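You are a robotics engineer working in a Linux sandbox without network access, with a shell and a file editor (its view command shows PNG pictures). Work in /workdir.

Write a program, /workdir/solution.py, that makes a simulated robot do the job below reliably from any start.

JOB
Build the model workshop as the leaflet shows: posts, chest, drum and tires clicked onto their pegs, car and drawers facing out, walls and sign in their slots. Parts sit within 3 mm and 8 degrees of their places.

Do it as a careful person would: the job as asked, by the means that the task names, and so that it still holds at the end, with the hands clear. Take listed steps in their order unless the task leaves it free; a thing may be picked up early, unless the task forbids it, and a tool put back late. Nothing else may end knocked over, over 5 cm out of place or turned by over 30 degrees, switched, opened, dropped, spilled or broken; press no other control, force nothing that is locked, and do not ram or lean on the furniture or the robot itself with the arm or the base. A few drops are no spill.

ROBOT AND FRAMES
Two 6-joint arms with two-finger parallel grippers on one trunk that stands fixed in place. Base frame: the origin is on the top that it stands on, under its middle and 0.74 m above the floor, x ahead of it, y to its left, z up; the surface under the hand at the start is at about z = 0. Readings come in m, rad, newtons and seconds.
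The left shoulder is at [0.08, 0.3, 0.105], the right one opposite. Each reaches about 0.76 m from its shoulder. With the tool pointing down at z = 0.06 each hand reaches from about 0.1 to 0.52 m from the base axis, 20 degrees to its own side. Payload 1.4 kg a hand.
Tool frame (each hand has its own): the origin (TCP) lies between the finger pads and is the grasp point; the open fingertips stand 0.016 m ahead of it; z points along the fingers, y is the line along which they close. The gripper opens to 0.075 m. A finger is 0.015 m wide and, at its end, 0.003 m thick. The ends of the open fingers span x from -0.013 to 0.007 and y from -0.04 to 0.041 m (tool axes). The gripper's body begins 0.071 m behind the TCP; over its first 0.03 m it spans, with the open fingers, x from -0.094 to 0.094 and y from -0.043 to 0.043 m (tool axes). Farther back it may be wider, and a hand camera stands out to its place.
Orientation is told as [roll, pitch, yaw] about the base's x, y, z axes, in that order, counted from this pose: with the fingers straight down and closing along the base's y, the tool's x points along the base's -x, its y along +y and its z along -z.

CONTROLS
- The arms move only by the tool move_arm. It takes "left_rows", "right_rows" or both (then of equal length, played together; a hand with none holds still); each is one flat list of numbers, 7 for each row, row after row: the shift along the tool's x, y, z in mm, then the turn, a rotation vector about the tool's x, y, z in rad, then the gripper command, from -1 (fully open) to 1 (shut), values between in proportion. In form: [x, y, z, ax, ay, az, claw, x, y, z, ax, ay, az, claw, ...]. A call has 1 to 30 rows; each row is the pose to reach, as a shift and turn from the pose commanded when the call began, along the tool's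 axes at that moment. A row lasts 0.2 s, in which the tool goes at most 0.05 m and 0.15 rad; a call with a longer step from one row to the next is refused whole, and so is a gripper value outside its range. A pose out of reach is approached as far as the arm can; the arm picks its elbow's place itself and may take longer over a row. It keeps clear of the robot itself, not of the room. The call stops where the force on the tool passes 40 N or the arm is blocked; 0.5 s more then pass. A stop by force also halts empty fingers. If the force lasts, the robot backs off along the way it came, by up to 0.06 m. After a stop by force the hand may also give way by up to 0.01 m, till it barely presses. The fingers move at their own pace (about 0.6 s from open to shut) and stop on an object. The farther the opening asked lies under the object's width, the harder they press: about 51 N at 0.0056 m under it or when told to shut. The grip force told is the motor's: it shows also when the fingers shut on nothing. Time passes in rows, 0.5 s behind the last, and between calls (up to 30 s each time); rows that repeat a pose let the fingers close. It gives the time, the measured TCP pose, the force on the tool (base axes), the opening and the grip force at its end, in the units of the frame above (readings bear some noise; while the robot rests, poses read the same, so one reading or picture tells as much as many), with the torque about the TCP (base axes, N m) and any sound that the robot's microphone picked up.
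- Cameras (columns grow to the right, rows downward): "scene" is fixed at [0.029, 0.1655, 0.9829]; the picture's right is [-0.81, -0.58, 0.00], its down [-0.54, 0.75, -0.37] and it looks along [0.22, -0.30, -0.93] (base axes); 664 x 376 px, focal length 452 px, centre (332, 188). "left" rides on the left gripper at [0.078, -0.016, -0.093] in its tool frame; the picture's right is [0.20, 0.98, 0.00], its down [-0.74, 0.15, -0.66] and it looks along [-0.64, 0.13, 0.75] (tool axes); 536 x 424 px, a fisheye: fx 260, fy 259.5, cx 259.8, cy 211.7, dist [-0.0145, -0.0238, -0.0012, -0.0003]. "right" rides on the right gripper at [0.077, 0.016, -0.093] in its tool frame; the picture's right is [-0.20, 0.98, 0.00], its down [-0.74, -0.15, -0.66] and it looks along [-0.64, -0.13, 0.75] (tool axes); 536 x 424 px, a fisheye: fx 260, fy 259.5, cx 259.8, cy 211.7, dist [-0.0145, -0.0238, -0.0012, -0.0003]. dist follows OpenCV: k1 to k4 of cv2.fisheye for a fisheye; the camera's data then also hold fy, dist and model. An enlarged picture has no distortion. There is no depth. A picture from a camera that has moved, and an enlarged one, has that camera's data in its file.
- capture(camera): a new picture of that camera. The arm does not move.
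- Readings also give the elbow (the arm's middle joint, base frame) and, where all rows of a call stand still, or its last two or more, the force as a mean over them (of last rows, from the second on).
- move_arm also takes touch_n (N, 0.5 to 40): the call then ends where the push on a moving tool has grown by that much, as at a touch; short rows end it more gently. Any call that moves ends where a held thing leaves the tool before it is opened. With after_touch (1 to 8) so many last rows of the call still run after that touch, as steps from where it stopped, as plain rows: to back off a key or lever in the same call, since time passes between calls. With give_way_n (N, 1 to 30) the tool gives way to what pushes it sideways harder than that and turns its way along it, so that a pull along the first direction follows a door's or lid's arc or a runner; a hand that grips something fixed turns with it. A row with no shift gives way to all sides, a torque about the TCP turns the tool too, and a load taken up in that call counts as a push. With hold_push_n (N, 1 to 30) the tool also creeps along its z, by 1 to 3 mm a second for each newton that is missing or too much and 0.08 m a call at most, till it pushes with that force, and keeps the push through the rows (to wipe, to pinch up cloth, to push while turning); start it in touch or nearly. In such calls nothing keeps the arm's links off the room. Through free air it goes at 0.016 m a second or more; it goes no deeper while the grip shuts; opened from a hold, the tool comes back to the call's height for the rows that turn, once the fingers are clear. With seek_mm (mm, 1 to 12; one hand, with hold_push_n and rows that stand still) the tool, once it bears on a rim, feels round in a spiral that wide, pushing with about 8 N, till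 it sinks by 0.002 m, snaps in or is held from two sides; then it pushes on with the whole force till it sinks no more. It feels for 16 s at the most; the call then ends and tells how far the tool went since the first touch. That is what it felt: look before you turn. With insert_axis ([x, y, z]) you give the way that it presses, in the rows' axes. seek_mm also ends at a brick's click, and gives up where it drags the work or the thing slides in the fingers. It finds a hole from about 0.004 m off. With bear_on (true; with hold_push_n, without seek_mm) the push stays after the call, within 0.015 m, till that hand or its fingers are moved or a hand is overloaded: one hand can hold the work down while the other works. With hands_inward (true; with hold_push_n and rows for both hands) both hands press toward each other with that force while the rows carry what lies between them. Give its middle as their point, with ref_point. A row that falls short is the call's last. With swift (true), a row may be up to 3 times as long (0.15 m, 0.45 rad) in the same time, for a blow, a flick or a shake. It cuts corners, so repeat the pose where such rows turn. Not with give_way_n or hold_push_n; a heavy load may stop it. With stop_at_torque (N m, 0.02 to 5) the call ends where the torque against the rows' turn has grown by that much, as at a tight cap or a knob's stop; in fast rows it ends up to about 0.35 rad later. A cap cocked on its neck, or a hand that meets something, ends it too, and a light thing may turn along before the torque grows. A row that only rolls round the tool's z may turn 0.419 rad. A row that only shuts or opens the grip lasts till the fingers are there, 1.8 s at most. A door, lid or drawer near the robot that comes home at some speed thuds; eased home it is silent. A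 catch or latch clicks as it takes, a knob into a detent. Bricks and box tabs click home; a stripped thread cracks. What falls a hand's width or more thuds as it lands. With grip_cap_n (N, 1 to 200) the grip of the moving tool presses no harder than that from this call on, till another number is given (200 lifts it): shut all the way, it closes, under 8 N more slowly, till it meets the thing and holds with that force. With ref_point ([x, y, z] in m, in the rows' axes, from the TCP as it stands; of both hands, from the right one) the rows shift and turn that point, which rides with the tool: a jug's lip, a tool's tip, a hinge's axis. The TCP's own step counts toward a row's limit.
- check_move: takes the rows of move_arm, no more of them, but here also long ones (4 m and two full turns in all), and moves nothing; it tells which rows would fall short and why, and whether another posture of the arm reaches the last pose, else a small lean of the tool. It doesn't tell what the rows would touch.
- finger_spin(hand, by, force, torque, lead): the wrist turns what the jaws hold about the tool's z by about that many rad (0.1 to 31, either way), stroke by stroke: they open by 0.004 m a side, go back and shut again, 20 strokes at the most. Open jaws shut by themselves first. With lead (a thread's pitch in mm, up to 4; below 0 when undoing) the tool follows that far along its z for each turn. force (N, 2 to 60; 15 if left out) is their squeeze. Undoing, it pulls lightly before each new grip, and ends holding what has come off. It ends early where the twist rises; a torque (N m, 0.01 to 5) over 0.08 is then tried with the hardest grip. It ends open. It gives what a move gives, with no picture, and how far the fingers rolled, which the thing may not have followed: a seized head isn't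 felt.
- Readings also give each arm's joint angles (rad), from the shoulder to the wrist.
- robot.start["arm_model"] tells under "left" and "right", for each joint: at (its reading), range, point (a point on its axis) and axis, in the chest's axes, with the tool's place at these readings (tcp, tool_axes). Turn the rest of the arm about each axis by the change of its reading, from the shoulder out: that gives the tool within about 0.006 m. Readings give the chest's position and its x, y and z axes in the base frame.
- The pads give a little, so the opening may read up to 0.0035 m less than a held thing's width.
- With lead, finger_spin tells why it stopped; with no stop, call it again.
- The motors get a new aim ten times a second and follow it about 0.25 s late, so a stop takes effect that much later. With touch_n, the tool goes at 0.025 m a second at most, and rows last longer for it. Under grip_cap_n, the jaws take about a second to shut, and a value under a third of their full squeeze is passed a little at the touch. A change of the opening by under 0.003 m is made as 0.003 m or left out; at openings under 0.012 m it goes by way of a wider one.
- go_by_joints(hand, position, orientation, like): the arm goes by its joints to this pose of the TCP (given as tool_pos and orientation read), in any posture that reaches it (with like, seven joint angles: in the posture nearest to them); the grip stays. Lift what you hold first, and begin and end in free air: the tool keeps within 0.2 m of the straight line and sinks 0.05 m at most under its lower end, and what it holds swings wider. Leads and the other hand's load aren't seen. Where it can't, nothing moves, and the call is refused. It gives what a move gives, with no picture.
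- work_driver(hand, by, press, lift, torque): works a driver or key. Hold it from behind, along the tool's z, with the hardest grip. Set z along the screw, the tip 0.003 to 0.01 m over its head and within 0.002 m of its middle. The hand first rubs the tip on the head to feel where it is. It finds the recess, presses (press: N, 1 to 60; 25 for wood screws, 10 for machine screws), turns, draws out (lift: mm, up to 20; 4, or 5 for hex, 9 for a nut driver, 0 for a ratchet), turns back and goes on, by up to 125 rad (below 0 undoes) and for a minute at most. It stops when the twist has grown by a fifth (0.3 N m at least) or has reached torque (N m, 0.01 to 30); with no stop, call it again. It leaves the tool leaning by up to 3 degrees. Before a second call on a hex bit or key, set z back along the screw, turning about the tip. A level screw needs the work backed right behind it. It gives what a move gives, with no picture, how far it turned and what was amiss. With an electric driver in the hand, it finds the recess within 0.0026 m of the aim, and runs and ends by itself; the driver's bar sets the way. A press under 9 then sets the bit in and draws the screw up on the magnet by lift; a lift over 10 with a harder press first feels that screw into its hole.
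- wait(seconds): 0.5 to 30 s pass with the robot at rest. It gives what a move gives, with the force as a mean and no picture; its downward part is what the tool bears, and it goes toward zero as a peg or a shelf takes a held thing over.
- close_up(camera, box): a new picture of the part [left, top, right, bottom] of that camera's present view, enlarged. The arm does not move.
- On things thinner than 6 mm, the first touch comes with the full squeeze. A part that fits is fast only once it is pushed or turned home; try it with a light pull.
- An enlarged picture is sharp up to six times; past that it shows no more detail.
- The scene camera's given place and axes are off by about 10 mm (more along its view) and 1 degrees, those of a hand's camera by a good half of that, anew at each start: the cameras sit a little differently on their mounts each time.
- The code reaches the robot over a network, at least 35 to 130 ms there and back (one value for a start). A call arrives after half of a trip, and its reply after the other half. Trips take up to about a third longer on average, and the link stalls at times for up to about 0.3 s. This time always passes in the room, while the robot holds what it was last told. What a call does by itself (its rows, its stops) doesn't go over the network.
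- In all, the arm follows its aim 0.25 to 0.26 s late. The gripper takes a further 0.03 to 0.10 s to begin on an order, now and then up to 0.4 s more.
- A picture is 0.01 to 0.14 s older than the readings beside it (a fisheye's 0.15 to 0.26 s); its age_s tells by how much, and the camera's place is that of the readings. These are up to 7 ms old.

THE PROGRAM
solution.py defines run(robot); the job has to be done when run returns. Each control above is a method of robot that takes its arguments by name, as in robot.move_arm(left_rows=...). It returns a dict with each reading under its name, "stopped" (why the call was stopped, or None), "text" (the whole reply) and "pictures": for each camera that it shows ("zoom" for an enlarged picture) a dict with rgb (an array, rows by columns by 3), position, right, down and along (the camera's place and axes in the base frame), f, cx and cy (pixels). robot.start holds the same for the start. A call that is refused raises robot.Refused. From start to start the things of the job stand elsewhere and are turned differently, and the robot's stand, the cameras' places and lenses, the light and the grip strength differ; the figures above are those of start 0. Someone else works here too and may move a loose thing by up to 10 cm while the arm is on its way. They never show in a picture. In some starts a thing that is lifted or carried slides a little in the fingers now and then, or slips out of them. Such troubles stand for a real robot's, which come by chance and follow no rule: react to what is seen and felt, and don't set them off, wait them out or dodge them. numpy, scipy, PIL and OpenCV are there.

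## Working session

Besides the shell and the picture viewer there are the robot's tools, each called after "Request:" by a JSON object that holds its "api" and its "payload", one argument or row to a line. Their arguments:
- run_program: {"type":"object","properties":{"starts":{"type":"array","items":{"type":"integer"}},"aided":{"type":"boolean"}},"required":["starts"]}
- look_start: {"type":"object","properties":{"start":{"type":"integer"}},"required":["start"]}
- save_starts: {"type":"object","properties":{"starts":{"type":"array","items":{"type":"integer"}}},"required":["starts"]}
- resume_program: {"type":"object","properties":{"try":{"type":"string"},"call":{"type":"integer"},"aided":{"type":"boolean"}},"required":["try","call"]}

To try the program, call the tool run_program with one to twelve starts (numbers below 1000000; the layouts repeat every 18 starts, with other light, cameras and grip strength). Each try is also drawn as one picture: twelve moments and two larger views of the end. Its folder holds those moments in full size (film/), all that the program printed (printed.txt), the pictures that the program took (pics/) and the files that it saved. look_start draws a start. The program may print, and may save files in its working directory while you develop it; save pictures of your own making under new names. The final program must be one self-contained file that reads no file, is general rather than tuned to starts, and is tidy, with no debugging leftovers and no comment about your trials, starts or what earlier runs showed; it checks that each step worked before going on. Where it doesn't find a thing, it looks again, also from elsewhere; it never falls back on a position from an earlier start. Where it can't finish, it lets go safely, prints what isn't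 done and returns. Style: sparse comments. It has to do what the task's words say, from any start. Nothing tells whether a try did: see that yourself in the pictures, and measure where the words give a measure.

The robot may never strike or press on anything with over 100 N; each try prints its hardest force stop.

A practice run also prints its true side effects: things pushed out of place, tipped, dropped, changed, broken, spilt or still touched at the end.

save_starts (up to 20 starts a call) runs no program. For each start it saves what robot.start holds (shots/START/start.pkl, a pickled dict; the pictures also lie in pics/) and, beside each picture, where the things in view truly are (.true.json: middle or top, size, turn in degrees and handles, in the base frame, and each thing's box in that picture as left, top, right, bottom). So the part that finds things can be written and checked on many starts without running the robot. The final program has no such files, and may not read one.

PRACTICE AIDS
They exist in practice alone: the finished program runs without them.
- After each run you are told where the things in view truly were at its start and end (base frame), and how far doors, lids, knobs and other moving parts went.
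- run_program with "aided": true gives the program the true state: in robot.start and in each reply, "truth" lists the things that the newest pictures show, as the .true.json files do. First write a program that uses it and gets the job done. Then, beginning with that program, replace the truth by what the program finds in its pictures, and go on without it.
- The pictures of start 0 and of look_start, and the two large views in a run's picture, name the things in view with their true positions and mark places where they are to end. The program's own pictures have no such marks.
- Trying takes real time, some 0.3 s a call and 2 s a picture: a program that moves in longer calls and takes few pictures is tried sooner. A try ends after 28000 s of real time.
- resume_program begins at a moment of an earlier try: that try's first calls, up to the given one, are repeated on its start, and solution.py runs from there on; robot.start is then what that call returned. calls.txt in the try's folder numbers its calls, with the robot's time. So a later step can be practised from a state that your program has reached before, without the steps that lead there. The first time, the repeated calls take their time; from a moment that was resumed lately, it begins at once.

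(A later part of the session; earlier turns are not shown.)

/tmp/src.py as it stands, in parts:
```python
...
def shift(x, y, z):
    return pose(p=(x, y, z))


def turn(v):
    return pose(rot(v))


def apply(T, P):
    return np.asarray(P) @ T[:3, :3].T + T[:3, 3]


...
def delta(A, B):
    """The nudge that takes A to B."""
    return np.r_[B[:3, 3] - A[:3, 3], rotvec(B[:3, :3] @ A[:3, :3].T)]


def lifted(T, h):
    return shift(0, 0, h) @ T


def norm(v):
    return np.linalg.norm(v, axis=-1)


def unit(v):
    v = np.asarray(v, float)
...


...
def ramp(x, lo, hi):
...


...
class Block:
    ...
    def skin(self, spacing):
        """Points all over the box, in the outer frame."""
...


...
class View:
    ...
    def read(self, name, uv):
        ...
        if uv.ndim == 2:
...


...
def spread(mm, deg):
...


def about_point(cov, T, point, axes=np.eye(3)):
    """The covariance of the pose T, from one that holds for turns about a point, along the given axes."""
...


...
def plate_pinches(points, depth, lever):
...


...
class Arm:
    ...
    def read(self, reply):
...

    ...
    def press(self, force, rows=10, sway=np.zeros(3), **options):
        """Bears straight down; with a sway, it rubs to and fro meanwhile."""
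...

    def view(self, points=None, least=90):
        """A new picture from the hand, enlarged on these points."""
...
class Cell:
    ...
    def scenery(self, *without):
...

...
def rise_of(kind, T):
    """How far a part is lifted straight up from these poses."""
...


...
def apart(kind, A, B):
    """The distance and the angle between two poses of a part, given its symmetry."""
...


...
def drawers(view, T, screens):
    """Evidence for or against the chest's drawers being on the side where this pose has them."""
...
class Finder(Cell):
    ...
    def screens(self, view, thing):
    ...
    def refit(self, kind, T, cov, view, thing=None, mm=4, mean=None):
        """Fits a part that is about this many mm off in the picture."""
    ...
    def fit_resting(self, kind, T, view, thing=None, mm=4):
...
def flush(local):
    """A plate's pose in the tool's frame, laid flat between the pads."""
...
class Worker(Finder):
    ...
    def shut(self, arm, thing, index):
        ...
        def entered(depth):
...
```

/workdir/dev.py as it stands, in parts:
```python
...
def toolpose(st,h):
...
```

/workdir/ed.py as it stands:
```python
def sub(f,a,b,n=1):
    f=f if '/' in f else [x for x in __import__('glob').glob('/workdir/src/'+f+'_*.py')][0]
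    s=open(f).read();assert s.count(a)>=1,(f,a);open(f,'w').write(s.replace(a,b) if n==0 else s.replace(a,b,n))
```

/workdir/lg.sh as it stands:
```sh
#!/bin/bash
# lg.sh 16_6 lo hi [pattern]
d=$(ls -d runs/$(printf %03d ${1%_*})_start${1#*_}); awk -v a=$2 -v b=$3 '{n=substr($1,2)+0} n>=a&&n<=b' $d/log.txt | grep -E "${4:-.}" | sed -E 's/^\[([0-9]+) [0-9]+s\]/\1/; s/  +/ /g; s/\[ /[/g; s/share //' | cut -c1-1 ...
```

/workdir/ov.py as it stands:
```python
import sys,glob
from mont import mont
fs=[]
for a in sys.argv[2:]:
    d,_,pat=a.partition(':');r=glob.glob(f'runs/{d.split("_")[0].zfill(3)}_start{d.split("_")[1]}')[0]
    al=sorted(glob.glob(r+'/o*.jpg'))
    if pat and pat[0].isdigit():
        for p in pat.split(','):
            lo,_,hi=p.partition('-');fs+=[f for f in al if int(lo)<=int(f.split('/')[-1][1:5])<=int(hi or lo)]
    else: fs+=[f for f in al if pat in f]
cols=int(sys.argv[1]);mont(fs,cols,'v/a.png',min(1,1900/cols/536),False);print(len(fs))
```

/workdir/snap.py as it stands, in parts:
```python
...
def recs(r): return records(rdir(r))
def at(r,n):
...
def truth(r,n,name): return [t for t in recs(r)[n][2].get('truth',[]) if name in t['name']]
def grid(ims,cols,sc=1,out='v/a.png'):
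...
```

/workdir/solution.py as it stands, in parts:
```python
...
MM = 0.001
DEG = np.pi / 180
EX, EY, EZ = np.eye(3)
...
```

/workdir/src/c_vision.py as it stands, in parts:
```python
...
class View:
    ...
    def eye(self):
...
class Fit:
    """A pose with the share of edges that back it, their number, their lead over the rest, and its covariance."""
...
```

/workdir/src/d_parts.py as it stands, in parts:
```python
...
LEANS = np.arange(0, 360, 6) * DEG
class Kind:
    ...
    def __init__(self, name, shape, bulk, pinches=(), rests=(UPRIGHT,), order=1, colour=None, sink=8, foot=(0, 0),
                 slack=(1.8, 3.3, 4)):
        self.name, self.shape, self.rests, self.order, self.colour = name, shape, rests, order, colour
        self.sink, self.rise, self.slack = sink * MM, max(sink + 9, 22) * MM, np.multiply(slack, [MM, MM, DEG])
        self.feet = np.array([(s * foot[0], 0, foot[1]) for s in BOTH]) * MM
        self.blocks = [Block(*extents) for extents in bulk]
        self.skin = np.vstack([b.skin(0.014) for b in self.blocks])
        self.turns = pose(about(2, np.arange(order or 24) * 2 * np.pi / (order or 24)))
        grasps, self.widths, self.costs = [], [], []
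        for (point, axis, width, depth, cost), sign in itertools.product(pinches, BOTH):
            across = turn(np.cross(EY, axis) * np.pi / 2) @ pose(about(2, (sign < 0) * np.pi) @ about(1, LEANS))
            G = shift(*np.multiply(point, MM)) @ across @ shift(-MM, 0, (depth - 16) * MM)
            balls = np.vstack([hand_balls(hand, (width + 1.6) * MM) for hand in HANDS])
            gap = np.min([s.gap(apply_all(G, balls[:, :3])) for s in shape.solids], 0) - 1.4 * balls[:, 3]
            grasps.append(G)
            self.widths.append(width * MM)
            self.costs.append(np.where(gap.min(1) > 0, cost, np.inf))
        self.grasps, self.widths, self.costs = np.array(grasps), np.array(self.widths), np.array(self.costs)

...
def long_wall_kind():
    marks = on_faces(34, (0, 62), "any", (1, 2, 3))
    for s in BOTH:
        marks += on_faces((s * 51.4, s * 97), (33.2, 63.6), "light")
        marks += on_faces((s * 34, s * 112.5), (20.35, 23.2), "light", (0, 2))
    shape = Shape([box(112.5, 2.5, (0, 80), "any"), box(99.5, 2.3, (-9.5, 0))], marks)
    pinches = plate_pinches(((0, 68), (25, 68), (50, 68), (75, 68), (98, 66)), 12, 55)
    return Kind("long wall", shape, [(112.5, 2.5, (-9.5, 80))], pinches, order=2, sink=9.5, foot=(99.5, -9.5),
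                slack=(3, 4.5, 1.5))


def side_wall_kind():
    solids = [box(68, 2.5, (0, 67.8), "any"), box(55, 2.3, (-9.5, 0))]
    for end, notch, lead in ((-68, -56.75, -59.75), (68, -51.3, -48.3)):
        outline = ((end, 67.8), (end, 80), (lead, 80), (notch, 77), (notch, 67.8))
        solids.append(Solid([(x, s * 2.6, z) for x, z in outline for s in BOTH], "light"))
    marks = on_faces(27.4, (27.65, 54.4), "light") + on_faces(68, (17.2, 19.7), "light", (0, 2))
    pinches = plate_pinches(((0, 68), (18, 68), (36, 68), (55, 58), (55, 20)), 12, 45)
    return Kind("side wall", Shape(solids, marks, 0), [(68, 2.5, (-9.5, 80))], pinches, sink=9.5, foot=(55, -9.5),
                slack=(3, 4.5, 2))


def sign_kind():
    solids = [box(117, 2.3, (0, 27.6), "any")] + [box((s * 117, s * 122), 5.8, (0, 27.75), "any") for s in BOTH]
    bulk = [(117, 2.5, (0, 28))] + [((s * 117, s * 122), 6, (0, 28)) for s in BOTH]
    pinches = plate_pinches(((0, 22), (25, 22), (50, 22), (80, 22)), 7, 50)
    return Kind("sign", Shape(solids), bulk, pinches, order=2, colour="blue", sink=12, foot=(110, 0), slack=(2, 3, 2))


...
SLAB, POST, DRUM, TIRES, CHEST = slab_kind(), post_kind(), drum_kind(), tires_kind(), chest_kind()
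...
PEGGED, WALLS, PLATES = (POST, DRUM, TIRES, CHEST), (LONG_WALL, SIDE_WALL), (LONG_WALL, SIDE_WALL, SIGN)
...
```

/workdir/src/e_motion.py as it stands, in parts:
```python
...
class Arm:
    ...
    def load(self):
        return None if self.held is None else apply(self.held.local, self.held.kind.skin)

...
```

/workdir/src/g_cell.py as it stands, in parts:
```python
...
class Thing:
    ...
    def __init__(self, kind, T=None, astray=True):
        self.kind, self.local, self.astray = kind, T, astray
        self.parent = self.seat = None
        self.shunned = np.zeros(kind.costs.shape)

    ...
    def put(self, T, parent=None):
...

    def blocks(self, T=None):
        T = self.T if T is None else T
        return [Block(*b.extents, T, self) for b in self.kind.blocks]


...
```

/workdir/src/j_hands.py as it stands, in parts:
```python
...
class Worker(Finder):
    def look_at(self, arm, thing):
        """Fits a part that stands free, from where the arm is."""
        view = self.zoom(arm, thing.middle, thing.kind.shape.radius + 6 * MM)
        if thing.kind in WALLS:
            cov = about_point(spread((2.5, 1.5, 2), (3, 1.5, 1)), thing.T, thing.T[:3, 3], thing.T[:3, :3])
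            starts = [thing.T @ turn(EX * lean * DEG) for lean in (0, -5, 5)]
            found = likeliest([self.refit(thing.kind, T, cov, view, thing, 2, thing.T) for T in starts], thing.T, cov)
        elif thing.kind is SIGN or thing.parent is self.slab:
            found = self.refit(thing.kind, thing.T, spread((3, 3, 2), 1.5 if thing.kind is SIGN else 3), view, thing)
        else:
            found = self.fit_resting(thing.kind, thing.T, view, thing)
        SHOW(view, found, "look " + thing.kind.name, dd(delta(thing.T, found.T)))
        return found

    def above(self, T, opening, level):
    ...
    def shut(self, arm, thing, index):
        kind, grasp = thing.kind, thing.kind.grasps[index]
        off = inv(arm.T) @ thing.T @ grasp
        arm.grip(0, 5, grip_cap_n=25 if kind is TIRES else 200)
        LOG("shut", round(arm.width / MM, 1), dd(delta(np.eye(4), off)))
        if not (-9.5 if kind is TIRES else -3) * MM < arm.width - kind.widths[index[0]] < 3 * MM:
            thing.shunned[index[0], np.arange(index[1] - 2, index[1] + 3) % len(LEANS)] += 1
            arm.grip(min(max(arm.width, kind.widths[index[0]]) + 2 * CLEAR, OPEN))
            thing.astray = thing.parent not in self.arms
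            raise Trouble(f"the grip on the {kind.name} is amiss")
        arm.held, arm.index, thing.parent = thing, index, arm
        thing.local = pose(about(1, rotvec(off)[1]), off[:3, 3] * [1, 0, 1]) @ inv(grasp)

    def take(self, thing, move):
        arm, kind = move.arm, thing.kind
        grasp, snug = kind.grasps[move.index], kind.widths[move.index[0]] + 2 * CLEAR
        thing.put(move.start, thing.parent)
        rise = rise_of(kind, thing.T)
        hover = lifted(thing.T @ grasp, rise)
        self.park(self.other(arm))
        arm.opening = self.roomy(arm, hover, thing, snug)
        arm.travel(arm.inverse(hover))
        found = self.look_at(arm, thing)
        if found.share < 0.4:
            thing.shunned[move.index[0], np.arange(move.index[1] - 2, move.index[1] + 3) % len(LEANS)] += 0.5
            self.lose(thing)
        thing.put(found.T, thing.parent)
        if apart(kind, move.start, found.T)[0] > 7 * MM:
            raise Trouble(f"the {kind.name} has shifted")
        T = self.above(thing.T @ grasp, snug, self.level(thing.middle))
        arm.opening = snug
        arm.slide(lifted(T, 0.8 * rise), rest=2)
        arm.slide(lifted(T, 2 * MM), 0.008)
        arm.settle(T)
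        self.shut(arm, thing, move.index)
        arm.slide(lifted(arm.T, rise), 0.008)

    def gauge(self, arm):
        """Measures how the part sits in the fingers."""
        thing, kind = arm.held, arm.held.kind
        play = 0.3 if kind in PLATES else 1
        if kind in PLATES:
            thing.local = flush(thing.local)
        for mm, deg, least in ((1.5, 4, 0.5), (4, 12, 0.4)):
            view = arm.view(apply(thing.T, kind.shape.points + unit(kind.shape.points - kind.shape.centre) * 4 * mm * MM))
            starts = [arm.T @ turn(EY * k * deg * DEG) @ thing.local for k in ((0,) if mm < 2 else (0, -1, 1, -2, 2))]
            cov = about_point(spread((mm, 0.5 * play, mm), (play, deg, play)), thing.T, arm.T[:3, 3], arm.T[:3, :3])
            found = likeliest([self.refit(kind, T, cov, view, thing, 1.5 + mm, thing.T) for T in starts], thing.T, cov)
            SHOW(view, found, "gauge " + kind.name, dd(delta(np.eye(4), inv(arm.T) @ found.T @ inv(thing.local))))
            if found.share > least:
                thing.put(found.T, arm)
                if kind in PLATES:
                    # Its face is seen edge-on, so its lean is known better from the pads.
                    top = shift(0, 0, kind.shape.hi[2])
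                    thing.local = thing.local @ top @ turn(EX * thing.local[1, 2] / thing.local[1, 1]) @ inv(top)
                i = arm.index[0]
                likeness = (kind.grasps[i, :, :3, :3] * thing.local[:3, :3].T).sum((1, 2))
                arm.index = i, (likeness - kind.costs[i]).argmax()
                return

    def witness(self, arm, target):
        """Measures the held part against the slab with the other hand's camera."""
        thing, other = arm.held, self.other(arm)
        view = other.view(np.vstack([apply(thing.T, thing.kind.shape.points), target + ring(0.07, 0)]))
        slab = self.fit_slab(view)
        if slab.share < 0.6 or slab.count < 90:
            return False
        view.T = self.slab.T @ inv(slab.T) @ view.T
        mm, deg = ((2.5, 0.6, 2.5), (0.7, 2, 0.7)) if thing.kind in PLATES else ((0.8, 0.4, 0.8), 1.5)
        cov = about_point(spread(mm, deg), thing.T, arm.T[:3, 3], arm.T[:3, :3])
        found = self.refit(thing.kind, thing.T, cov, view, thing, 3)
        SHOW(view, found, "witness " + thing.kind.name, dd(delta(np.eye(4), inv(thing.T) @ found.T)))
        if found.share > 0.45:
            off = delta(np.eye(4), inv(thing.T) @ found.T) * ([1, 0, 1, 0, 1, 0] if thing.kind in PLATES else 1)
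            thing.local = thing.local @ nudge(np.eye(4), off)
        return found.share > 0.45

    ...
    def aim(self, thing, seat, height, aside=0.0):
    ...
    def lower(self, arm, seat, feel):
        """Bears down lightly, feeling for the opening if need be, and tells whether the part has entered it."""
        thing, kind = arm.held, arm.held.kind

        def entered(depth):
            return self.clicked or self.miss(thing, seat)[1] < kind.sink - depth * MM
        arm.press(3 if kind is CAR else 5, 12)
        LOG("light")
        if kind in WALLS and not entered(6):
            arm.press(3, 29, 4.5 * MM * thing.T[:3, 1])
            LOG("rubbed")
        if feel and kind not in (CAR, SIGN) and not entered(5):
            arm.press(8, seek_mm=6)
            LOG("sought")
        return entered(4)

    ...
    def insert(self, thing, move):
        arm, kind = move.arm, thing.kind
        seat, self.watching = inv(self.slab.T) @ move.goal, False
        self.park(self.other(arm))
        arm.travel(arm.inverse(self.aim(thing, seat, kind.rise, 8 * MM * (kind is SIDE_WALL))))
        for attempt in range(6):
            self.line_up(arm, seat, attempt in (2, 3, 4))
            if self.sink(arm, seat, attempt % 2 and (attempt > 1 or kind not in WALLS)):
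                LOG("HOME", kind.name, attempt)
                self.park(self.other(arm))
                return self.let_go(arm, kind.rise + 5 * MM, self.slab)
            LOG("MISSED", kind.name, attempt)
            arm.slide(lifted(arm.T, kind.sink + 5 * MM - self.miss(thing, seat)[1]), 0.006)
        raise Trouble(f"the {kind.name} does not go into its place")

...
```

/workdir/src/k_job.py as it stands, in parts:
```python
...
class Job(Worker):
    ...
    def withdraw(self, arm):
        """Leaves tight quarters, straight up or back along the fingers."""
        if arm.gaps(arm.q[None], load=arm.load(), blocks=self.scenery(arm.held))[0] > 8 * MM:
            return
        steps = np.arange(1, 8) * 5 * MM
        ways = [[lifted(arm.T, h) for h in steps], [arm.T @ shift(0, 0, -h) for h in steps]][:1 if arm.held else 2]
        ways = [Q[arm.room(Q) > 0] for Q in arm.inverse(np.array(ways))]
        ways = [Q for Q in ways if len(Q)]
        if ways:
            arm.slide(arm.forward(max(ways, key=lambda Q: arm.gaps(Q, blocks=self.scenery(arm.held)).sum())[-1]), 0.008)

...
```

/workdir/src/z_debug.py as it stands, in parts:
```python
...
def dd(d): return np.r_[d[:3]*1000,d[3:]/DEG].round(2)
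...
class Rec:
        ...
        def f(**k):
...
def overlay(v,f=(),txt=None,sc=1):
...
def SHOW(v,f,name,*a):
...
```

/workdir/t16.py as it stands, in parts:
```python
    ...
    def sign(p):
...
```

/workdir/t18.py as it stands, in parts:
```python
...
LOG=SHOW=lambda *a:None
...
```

```bash
cd /workdir && cat > e3.py <<'E'
from ed import sub
sub('i','''    """Evidence for or against the chest's drawers being on the side where this pose has them."""''','''    """Evidence against the chest's drawers being on the side where this pose has them."""''')
sub('i','''    return (60 * ramp(stripes, 0.012, 0.035) - 45 * ramp(stripes, 0.008, 0.004)) * -np.sign(apply(inv(T), view.eye)[1])''',
'''    return -90 * (ramp(stripes, 0.012, 0.035) if apply(inv(T), view.eye)[1] > 0 else ramp(stripes, 0.008, 0.004))''')
sub('i','< 2][:3]','< 2][:4]')
E
python3 e3.py; cat w2.py; cat > t44.py <<'E'
from snap import *
r='18_26'
for n in range(528,541):
    nm,k,x=recs(r)[n];h='right'
    print(r,n,nm,len(k.get(h+'_rows',[]))//7,x.get(h+'_tool_pos'),x.get(h+'_orientation'),x.get(h+'_width'),[(t['centre'],t['yaw'],t['tilt']) for t in truth(r,n,'notched') if t['centre'][1]<0.22])
E
./py t44.py;  ./py ov.py 3 18_26:528,539,557
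```

```text
from ba import *
import re
def pairs(runs,names=('long wall','side wall')):
    out=[]
    for d in sorted(glob.glob(f'runs/{runs}*')):
        C=collections.defaultdict(dict);r=f'{int(d[5:8])}_{d.split("start")[1]}'
        for c in pickle.load(open(d+'/cases.pkl','rb')): C[c['n']][c['kind']]=c
        grasp=0;L=open(d+'/log.txt').read()
        starts=[int(x) for x in re.findall(r'\[(\d+) \d+s\] ==== ',L)]
        for n in sorted(C):
            for name in names:
                if list(C[n])==[name] and list(C.get(n+1,{}))==['slab'] and C[n][name]['width']<0.008:
                    g,s=C[n][name],C[n+1]['slab'];kind=KINDS[name]
                    mid=apply(g['found'],kind.shape.centre);ts=[t for k in (0,1,-1) for t in truth(r,n+k,{'long wall':'long','side wall':'notched','sign':'sign'}[name])]
                    t=min(ts,key=lambda t:norm(t['centre']-mid)) if ts else None
                    X=inv(s['found'])@g['found']
                    seat=min([se@f for k,se in STEPS if k is kind for f in kind.turns],key=lambda se:norm(delta(se,X)*[1,1,1,.05,.05,.05]))
                    out.append(dict(d=d,r=r,n=n,kind=kind,g=g,s=s,t=t,seat=seat,tool=g['cam']@inv(g['mount']),grasp=(r,sum(k<n for k in starts)),seated=bool(t and t['centre'][2]<0.0565)))
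    return out
def feet(x,X):
    off=inv(x['seat'])@X;return (apply(off,x['kind'].feet)-x['kind'].feet)/MM,rotvec(off)/DEG
def flat(L):
    Lp=pose(swing(L[:3,1],EY*np.sign(L[1,1])))@L;Lp[1,3]=0;return Lp
def refit(kind,T,cov,view,screens,mm,mean):
    pixels=MM*view.scale(kind.shape,T);reach=[r for r in (3*pixels,1.2*pixels) if r>9]+[8,4]
    starts=[T]+sweep(kind.shape,T,cov,view,screens,2.5*mm*pixels)
    return likeliest([fit(kind.shape,s,cov,[view],screens,reach,mean) for s in starts],mean,cov)
def reslab(x):
    v,scr=load_case(x['d'],x['s']);c=x['s'];return refit(SLAB,c['T'],c['cov'],v,scr,6,c['mean'])
if __name__=='__main__':
  X=pairs('016')
  for x in X: f=reslab(x);x['S']=f.T;x['share']=f.share
  pickle.dump([(x['S'],x['share']) for x in X],open('/tmp/S.pkl','wb'))
  for x in X:
    if not x['seated']: continue
    o=[];sg=np.sign(apply(inv(x['g']['found']),x['g']['cam'][:3,3])[1])
    for S,T in ((x['S'],x['tool']@flat(inv(x['tool'])@x['g']['found'])),(x['s']['found'],x['g']['found']),(x['S'],x['g']['found'])):
        f,r=feet(x,inv(S)@T);o.append(f'x{f[0,0]:5.1f} y{sg*f[0,1]:5.1f}{sg*f[1,1]:5.1f} z{f[0,2]:5.1f}{f[1,2]:5.1f} r{sg*r[0]:5.1f}')
    print(x['r'],x['n'],x['kind'].name[:1],round(x['t']['centre'][2]*1000),'pad',o[0][7:18],'|',o[1][:18],'|',o[2],f"{x['s']['share']:.2f} {x['share']:.2f}")
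18_26 528 close_up 0 None None None [([0.332, 0.181, 0.051], 4.0, 0)]
18_26 529 move_arm 3 [0.3289, 0.1848, 0.1269] [0.059, -0.838, 0.024] 0.0141 [([0.332, 0.181, 0.051], 4.0, 0)]
18_26 530 move_arm 5 [0.3292, 0.1861, 0.0955] [0.054, -0.838, 0.028] 0.0141 [([0.332, 0.181, 0.051], 4.0, 0)]
18_26 531 move_arm 2 [0.3279, 0.1848, 0.0949] [0.051, -0.836, 0.032] 0.0141 [([0.332, 0.181, 0.051], 4.0, 0)]
18_26 532 move_arm 2 [0.3293, 0.1864, 0.0994] [0.068, -0.838, 0.012] 0.0141 [([0.332, 0.181, 0.051], 4.0, 0)]
18_26 533 move_arm 2 [0.3278, 0.1839, 0.0929] [0.056, -0.836, 0.023] 0.0141 [([0.332, 0.181, 0.051], 4.0, 0)]
18_26 534 move_arm 2 [0.3284, 0.1874, 0.0994] [0.075, -0.839, 0.011] 0.0141 [([0.332, 0.181, 0.051], 4.0, 0)]
18_26 535 move_arm 5 [0.3289, 0.186, 0.0986] [0.068, -0.843, 0.016] 0.0042 [([0.332, 0.182, 0.051], 4.0, 0)]
18_26 536 move_arm 6 [0.3304, 0.1865, 0.1366] [0.075, -0.845, 0.011] 0.0036 [([0.336, 0.184, 0.076], 4.0, 1)]
18_26 537 move_arm 26 [0.1529, 0.0331, 0.2171] [-0.098, -0.894, 1.691] 0.0036 [([0.157, 0.035, 0.157], 93.0, 4)]
18_26 538 move_arm 8 [0.1775, -0.0132, 0.1206] [-0.004, -0.873, 1.574] 0.0036 [([0.179, -0.013, 0.062], 90.0, 0)]
18_26 539 close_up 0 None None None [([0.179, -0.013, 0.062], 90.0, 0)]
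18_26 540 close_up 0 None None None [([0.179, -0.013, 0.062], 90.0, 0)]
3
```

View /workdir/v/a.png

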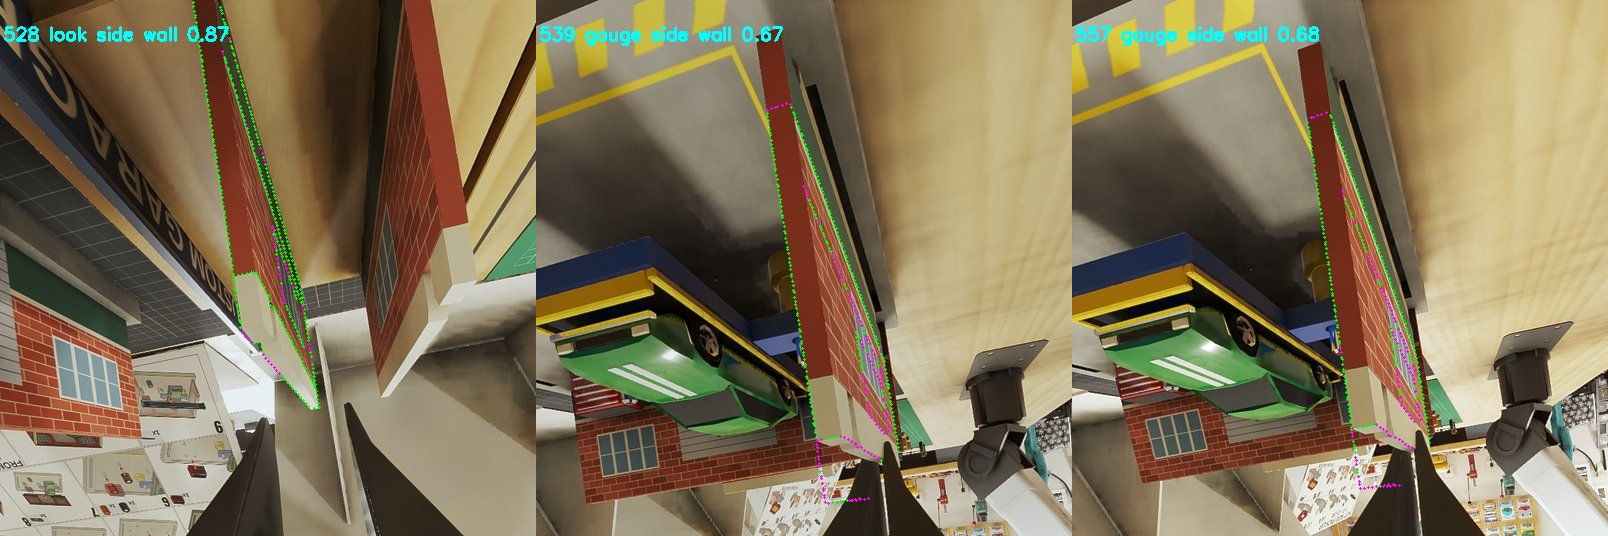

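```bash
cd /workdir && cat > t53.py <<'E'
from snap import *
import glob,re
TN={'post':'post','deck':'deck','car':'coupe','chest':'chest','tires':'tire','drum':'drum','long wall':'long','side wall':'notched','sign':'sign'}
for d in sorted(glob.glob('runs/01[68]_*')):
    r=f"{int(d[5:8])}_{d.split('start')[1]}";L=open(d+'/log.txt').read();R=recs(r)
    for m in re.finditer(r'\[(\d+) \d+s\] ==== ([a-z ]+?) (left|right) (?:(?!====|TROUBLE).)*?\[(\d+) \d+s\] shut(?:(?!====|TROUBLE).)*?\[(\d+) \d+s\] gauge [a-z ]+ (\S+) n \d+ \[([^\]]*)\]',L,re.S):
        name,h,a,b=m[2],m[3],int(m[4]),int(m[5]);seq=[]
        for n in range(a,b):
            x=R[n][2]
            if h+'_tool_pos' not in x: continue
            T=dev.toolpose(x,h);t=truth(r,n,TN[name])
            if t: t=min(t,key=lambda t:norm(t['centre']-T[:3,3]));seq.append((apply(inv(T),t['centre'])*1000,x[h+'_width']*1000,-T[2,:3],t['tilt']))
        if len(seq)<2: continue
        g=np.array(m[7].split(),float);j=seq[-1][0]-seq[0][0]
        if norm(g[:3])>3.5 or norm(g[3:])>6 or abs(seq[-1][1]-seq[0][1])>0.45 or norm(seq[1][0]-seq[0][0])>7:
            print(r,b,name,'gauge',g[[0,2,4]].round(),m[6],'true',[(s[0]-seq[0][0])[[0,2]].round().tolist() for s in seq[1:]],'dw',round(seq[-1][1]-seq[0][1],1),'down',seq[0][2][[0,2]].round(1))
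E
./py t53.py
```

```text
16_0 422 tires gauge [ 1.  2. -3.] 0.58 true [[-1.0, -0.0], [1.0, 5.0]] dw 4.8 down [-0.1  1. ]
16_0 525 long wall gauge [2. 1. 1.] 0.49 true [[12.0, 19.0], [15.0, 18.0]] dw -0.2 down [0.5 0.9]
16_1 382 tires gauge [ 2. -0. -3.] 0.60 true [[0.0, 0.0], [-2.0, 4.0]] dw 5.3 down [0. 1.]
16_1 487 drum gauge [-3.  2.  5.] 0.87 true [[0.0, 0.0], [-4.0, 2.0]] dw 0.0 down [0. 1.]
16_2 507 tires gauge [-2.  1.  0.] 0.68 true [[-1.0, 1.0], [8.0, 8.0]] dw 5.0 down [-0.1  1. ]
16_7 376 chest gauge [-1.  1.  7.] 0.77 true [[-0.0, 1.0], [8.0, -2.0]] dw 0.0 down [-0.6  0.8]
16_7 508 tires gauge [ 1. -2. -3.] 0.62 true [[0.0, 0.0], [-14.0, 5.0]] dw 5.2 down [0.1 1. ]
16_7 632 drum gauge [-4.  3.  4.] 0.80 true [[0.0, 0.0], [2.0, -3.0]] dw 0.0 down [-0.  1.]
16_9 453 tires gauge [ 1. -1. -3.] 0.58 true [[0.0, 0.0], [-1.0, 1.0]] dw 5.0 down [0.1 1. ]
18_11 537 chest gauge [-1.  2.  7.] 0.90 true [[1.0, 1.0], [-3.0, 3.0], [1.0, 3.0]] dw -0.1 down [0.7 0.7]
18_12 344 tires gauge [ 0. -1. -2.] 0.55 true [[-2.0, 1.0], [-4.0, -3.0]] dw 4.8 down [0. 1.]
18_15 473 tires gauge [ 0. -0. -3.] 0.62 true [[1.0, -0.0], [-1.0, 1.0]] dw 5.4 down [-0.  1.]
18_15 597 long wall gauge [-1. -4. -1.] 0.84 true [[0.0, -1.0], [-2.0, 2.0]] dw 0.0 down [0.3 1. ]
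18_16 119 post gauge [-5.  1.  9.] 0.69 true [[-0.0, -0.0], [-7.0, -2.0]] dw 0.0 down [0.7 0.7]
18_16 376 tires gauge [ 2. -1. -3.] 0.59 true [[-0.0, 0.0], [-1.0, 0.0]] dw 5.7 down [-0.  1.]
18_17 400 tires gauge [ 0. -0. -2.] 0.62 true [[-0.0, 1.0], [10.0, 8.0]] dw 5.0 down [0.2 1. ]
18_21 327 chest gauge [-1.  0. -8.] 0.95 true [[-1.0, 0.0], [-4.0, -0.0], [-5.0, -0.0]] dw 0.0 down [-0.5  0.9]
18_21 384 tires gauge [ 1. -2. -3.] 0.60 true [[-0.0, -0.0], [-0.0, -0.0]] dw 5.4 down [-0.1  1. ]
18_22 586 chest gauge [-0.  1.  7.] 0.83 true [[1.0, 0.0], [-9.0, -14.0]] dw 0.0 down [0.7 0.7]
18_22 665 tires gauge [0. 1. 0.] 0.65 true [[0.0, 1.0], [6.0, 1.0]] dw 5.2 down [0. 1.]
18_22 733 drum gauge [-3.  1.  3.] 0.90 true [[0.0, 1.0], [8.0, -3.0]] dw 0.0 down [-0.  1.]
18_23 367 tires gauge [ 1. -0. -3.] 0.58 true [[0.0, 0.0], [-4.0, 1.0]] dw 5.2 down [0.1 1. ]
18_26 418 tires gauge [ 1. -1. -3.] 0.60 true [[0.0, 0.0], [-4.0, 3.0]] dw 5.2 down [0. 1.]
18_26 539 side wall gauge [-3.  2. -2.] 0.67 true [[8.0, 10.0], [12.0, 5.0], [11.0, 4.0]] dw -0.6 down [0.7 0.7]
18_6 352 tires gauge [ 1. -2. -3.] 0.57 true [[-0.0, 1.0], [-7.0, 5.0]] dw 4.6 down [-0.  1.]
18_9 288 deck gauge [ 4. -1.  0.] 0.90 true [[0.0, 0.0], [1.0, 2.0]] dw 0.0 down [0.2 1. ]
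18_9 401 tires gauge [-1.  1. -1.] 0.52 true [[0.0, -0.0], [0.0, 0.0]] dw 4.7 down [0.1 1. ]
18_9 457 drum gauge [-3.  2.  5.] 0.86 true [[-0.0, 0.0], [-6.0, 4.0]] dw 0.0 down [0. 1.]
```

```bash
cd /workdir && cat > e4.py <<'E'
from ed import sub
s=open('src/j_hands.py').read()
a=s.index('    def gauge(self');b=s.index('    def witness(')
s=s[:a]+'''    def fit_held(self, arm, drops, turns, mm, deg):
        """Fits the held part, supposing that it has slid down or turned in the fingers by these amounts."""
        thing, kind = arm.held, arm.held.kind
        play, points = 0.3 if kind in PLATES else 1, kind.shape.points
        points = apply(thing.T, points + unit(points - kind.shape.centre) * 4 * mm * MM)
        view, fits = arm.view(np.vstack([points, points - 0.7 * max(drops) * MM * EZ])), []
        for drop, angle in itertools.product(drops, turns):
            T = lifted(arm.T @ turn(EY * angle * DEG) @ thing.local, -drop * MM)
            T = shift(*(arm.T[:3, 1] * arm.T[2, 1] * drop * MM)) @ T
            cov = about_point(spread((mm, 0.5 * play, mm), (play, deg, play)), T, arm.T[:3, 3], arm.T[:3, :3])
            found = self.refit(kind, T, cov, view, thing, 1.5 + mm)
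            off = delta(thing.T, found.T)
            fits.append((found.evidence - 5 * np.log1p(off @ inv(cov) @ off / 5), found))
        found = max(fits, key=lambda f: f[0])[1]
        SHOW(view, found, "gauge " + kind.name, dd(delta(np.eye(4), inv(arm.T) @ found.T @ inv(thing.local))), len(fits))
        return found

    def gauge(self, arm):
        """Measures how the part sits in the fingers; the search widens if it fits worse than before."""
        thing, kind, found = arm.held, arm.held.kind, Fit(None)
        drops = (0, 7, 14, 21, 28) if kind in WALLS else (0, 7)
        if thing.share < 1:
            found = self.fit_held(arm, [0], [0], 1.5, 4)
        if found.share < max(thing.share - 0.08, 0.5):
            found = self.fit_held(arm, drops, [0], 2, 4)
        if found.share < 0.5:
            found = self.fit_held(arm, drops[::2], (0, -12, 12, -24, 24), 4, 12)
        if found.share < 0.4:
            return
        thing.put(found.T, arm)
        thing.share = found.share
        if kind in PLATES:
            # Its face is seen edge-on, so its lean is known better from the pads.
            top = shift(0, 0, kind.shape.hi[2])
            thing.local = thing.local @ top @ turn(EX * thing.local[1, 2] / thing.local[1, 1]) @ inv(top)
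        i = arm.index[0]
        likeness = (kind.grasps[i, :, :3, :3] * thing.local[:3, :3].T).sum((1, 2))
        arm.index = i, (likeness - kind.costs[i]).argmax()

'''+s[b:]
open('src/j_hands.py','w').write(s)
sub('j','arm.held, arm.index, thing.parent = thing, index, arm','arm.held, arm.index, thing.parent, thing.share = thing, index, arm, 1')
sub('g','self.shunned = np.zeros(kind.costs.shape)','self.shunned, self.share = np.zeros(kind.costs.shape), 1')
E
python3 e4.py; cat > t54.py <<'E'
from snap import *
import sys
ims=[]
for a in sys.argv[1:]:
    r,n=a.split(':');n=int(n);job,v=at(r,n);arm=v.arm;arm.view=lambda p:v;t0=time.time()
    dev.SHOW=lambda v,f,*a:(print(r,n,round(f.share,2),round(f.count),*a),ims.append(overlay(v,f)))
    job.gauge(arm);print(round(time.time()-t0,1))
grid(ims,4,0.7)
E
./py t54.py 18_26:539 16_0:525 18_26:594 18_15:597
```

```text
18_26 539 0.96 380 gauge side wall [ 7.69 -0.11 10.12 -0.12  0.03  0.11] 5
0.7
16_0 525 0.71 381 gauge long wall [10.51  0.03 17.82  0.22  0.39  0.03] 5
0.6
18_26 594 0.89 197 gauge side wall [13.68 -0.06  4.97 -0.18  1.5  -0.01] 5
0.4
18_15 597 0.83 400 gauge long wall [-0.77  0.19 -3.8   0.14 -1.3   0.32] 5
0.6
```

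View /workdir/v/a.png

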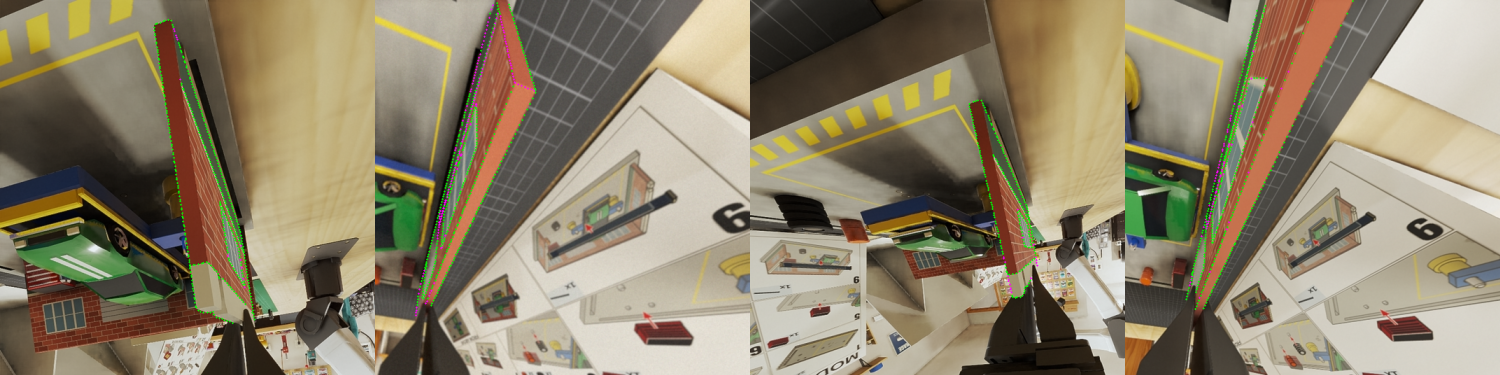

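```bash
cd /workdir && cat > e5.py <<'E'
from ed import sub
sub('j','''        drops = (0, 7, 14, 21, 28) if kind in WALLS else (0, 7)
''','''        drops = (0, 7, 14, 21, 28) if kind in WALLS else (0, 7)
        if kind in PLATES:
            thing.local = flush(thing.local)
''')
sub('j','''        if kind in WALLS and not entered(6):
            arm.press(3, 29, 4.5 * MM * thing.T[:3, 1])
            LOG("rubbed")
''','''        for way in (4.5 * EY, 6 * EX) if kind in WALLS else ():
            if not entered(6):
                arm.press(3, 29, thing.T[:3, :3] @ way * MM)
                LOG("rubbed")
''')
sub('j','self.aim(thing, seat, kind.rise, 8 * MM','self.aim(thing, seat, rise_of(kind, move.goal), 8 * MM')
sub('j','''        if apart(kind, move.start, found.T)[0] > 7 * MM:''','''        if np.greater(apart(kind, move.start, found.T), (7 * MM, 0.5)).any():''')
sub('j','''            found = self.fit_resting(thing.kind, thing.T, view, thing)
''','''            found = self.fit_resting(thing.kind, thing.T, view, thing)
            if thing.kind is CHEST and drawers(view, found.T, self.screens(view, thing)) < -70:
                found.T = found.T @ turn(EZ * np.pi)
''')
sub('j','''            thing.shunned[index[0], np.arange(index[1] - 2, index[1] + 3) % len(LEANS)] += 1
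''','''            thing.shun(index, 1)
''')
sub('j','''            thing.shunned[move.index[0], np.arange(move.index[1] - 2, move.index[1] + 3) % len(LEANS)] += 0.5
''','''            thing.shun(move.index, 0.5)
''')
sub('g','''    def blocks(self, T=None):''','''    def shun(self, index, cost):
        """Makes a grasp that failed less welcome; after many failures the part is left alone."""
        self.shunned[index[0], np.arange(index[1] - 2, index[1] + 3) % len(LEANS)] += cost
        if self.shunned.sum() > 40:
            self.shunned += np.inf

    def blocks(self, T=None):''')
sub('d','''        self.skin = np.vstack([b.skin(0.014) for b in self.blocks])
''','''        self.skin = np.vstack([b.skin(0.014) for b in self.blocks])
        self.sagged = np.vstack([self.skin] + [self.skin[self.skin[:, 2] < -5 * MM] - 0.016 * EZ])
''')
sub('e','self.held.kind.skin)','self.held.kind.sagged)')
sub('k','blocks=self.scenery(arm.held))[0] > 8 * MM:','blocks=self.scenery(arm.held))[0] > (12 if arm.held else 8) * MM:')
sub('k','np.arange(1, 8) * 5 * MM','np.arange(1, 9) * 5 * MM')
sub('d','plate_pinches(((0, 68), (25, 68), (50, 68), (75, 68), (98, 66)), 12, 55)','plate_pinches(((0, 54), (25, 54), (50, 54), (75, 56), (98, 62)), 12, 55)')
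sub('d','plate_pinches(((0, 68), (18, 68), (36, 68), (55, 58), (55, 20)), 12, 45)','plate_pinches(((0, 54), (18, 54), (36, 54), (55, 58), (55, 20)), 12, 45)')
sub('d','plate_pinches(((0, 22), (25, 22), (50, 22), (80, 22)), 7, 50)','plate_pinches(((0, 20), (25, 20), (50, 20), (80, 20)), 7, 50)')
E
python3 e5.py; ./lg.sh 18_9 735 750; ./lg.sh 18_17 1260 1284; (./py t18.py 0 2 4 6 8 10 12 14 16 > /tmp/o1 & ./py t18.py 1 3 5 7 9 29 13 15 17 > /tmp/o2; wait; cat /tmp/o1 /tmp/o2 | sed -E 's/ post.*drum\S+//'); ./py ov.py 4 18_9:745-748 18_17:1264-1266
```

```text
736 gauge sign 0.84 n 176 [0.25 -0. 0.22 0.17 0.2 0.13]
737 slab 0.92 n 360 [-0.39 1.08 -1.1 0.19 0.1 0.03]
737 eased
737 miss [-1.13 -0.48 1.72 -1.13 -0.63 1.42] [-0.26 0.08 -0.04] [-0.9 0.9 7.7]
737 HOME sign 0
738 opened [0.1 -0.5 1.04 -0.33 -0.24 0.02] [0.4 -0.1 0.5]
740 slab 0.90 n 297 [0.4 -0.53 1.12 -0.25 -0.19 0.07]
741 look sign 0.85 n 170 [-0.1 -0.14 0.06 -0.52 1.35 -0.2 ]
741 inspected sign 2.1 1.3
744 slab 0.95 n 484 [0.51 0.12 0.51 -0.08 -0.15 -0.18]
745 look car 0.59 n 441 [2.09 1.22 -1.18 1.13 -0.37 0.91]
745 inspected car 2.5 1.5
747 slab 0.85 n 83 [0.09 -0.02 -0.47 -0.15 0.41 0.17]
748 slab 0.86 n 60 [-0.17 -0.08 0.22 -0. 0.45 0.33]
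748 TROUBLE the slab is not where it was
749 real 2385
1262 slab 0.65 n 193 [-0.89 -2.83 -1.45 0.35 0.31 -0.02]
1263 look side wall 0.78 n 394 [0.11 2.11 -0.86 0.08 -0.32 -0.11]
1263 inspected side wall 2.2 0.3
1265 slab 0.62 n 296 [-0.71 3.73 -0.24 -0.58 -0.4 -0.02]
1266 slab 0.46 n 78 [-1.22 2.66 1.22 -0.43 -0.3 -0.15]
1266 TROUBLE the slab is not where it was
1269 slab 0.81 n 221 [-0.07 1.7 -0.09 -0.37 -0.11 0.21]
1271 slab 0.87 n 550 [1.04 0.82 0.1 -0.2 -0.04 -0.17]
1272 look sign 0.91 n 237 [-0.31 -1.02 -0.4 0.14 -0.49 0.49]
1272 inspected sign 1.2 0.7
1276 slab 0.93 n 203 [0.71 0.65 -1.81 0.26 -0.05 -0.05]
1277 look car 0.79 n 634 [-0.24 -3.17 1.79 -0.07 0.1 -0.94]
1277 inspected car 3.6 0.9
1280 slab 0.77 n 378 [-2.03 -0.48 1.7 0.17 -0.02 0.22]
1281 look car 0.70 n 511 [0.67 -1.5 -0.63 -0.26 0.87 -0.82]
1281 inspected car 1.8 1.2
1283 real 4260
0 12 long(1.1)l30 side(0.0)l6 side(1.5)l36 sign(2.5)l12 22  []
2 12 long(0.4)l0 side(0.2)l12 side(0.0)l0 sign(1.7)l0 25  []
4 12 long(1.1)l30 side(0.0)l6 side(0.9)l24 sign(2.4)l12 22  []
1 12 long(0.0)l0 side(0.0)l0 side(1.9)l36 sign(1.6)l0 26  []
3 12 long(1.1)l30 side(0.0)l6 side(1.4)l30 sign(2.5)l12 22  []
5 12 long(0.7)l18 side(0.4)l18 side(0.0)l6 sign(2.0)l6 23  []
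7 12 long(0.0)l0 side(8.1)l>r>l0 side(8.4)l>r>l18 sign(2.5)l12 60  []
5Traceback (most recent call last):
  File "/workdir/t18.py", line 37, in <module>
    c=dry(st);t0=time.time();c.build()
                             ~~~~~~~^^
  File "/tmp/src.py", line 2432, in build
    self.do_step(kind, seat)
    ~~~~~~~~~~~~^^^^^^^^^^^^
  File "/tmp/src.py", line 2413, in do_step
    if self.guarded(self.try_step, kind, seat):
       ~~~~~~~~~~~~^^^^^^^^^^^^^^^^^^^^^^^^^^^
  File "/tmp/src.py", line 2272, in guarded
    return action(*arguments)
  File "/tmp/src.py", line 2402, in try_step
    self.regain()
    ~~~~~~~~~~~^^
  File "/tmp/src.py", line 2315, in regain
    self.find(thing)
    ~~~~~~~~~^^^^^^^
  File "/tmp/src.py", line 1888, in find
    views = self.survey(SURVEY if slant or thing.local is None else [thing.middle[:2]], slant)
  File "/tmp/src.py", line 1721, in survey
    views.append(arm.view())
                 ~~~~~~~~^^
  File "/tmp/src.py", line 1026, in view
    picture = self.robot.capture(camera=self.hand)["pictures"][self.hand]
              ^^^^^^^^^^^^^^^^^^
AttributeError: 'Fake' object has no attribute 'capture'
Traceback (most recent call last):
  File "/workdir/t18.py", line 37, in <module>
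    c=dry(st);t0=time.time();c.build()
                             ~~~~~~~^^
  File "/tmp/src.py", line 2432, in build
    self.do_step(kind, seat)
    ~~~~~~~~~~~~^^^^^^^^^^^^
  File "/tmp/src.py", line 2413, in do_step
    if self.guarded(self.try_step, kind, seat):
       ~~~~~~~~~~~~^^^^^^^^^^^^^^^^^^^^^^^^^^^
  File "/tmp/src.py", line 2272, in guarded
    return action(*arguments)
  File "/tmp/src.py", line 2402, in try_step
    self.regain()
    ~~~~~~~~~~~^^
  File "/tmp/src.py", line 2315, in regain
    self.find(thing)
    ~~~~~~~~~^^^^^^^
  File "/tmp/src.py", line 1888, in find
    views = self.survey(SURVEY if slant or thing.local is None else [thing.middle[:2]], slant)
  File "/tmp/src.py", line 1721, in survey
    views.append(arm.view())
                 ~~~~~~~~^^
  File "/tmp/src.py", line 1026, in view
    picture = self.robot.capture(camera=self.hand)["pictures"][self.hand]
              ^^^^^^^^^^^^^^^^^^
AttributeError: 'Fake' object has no attribute 'capture'
```

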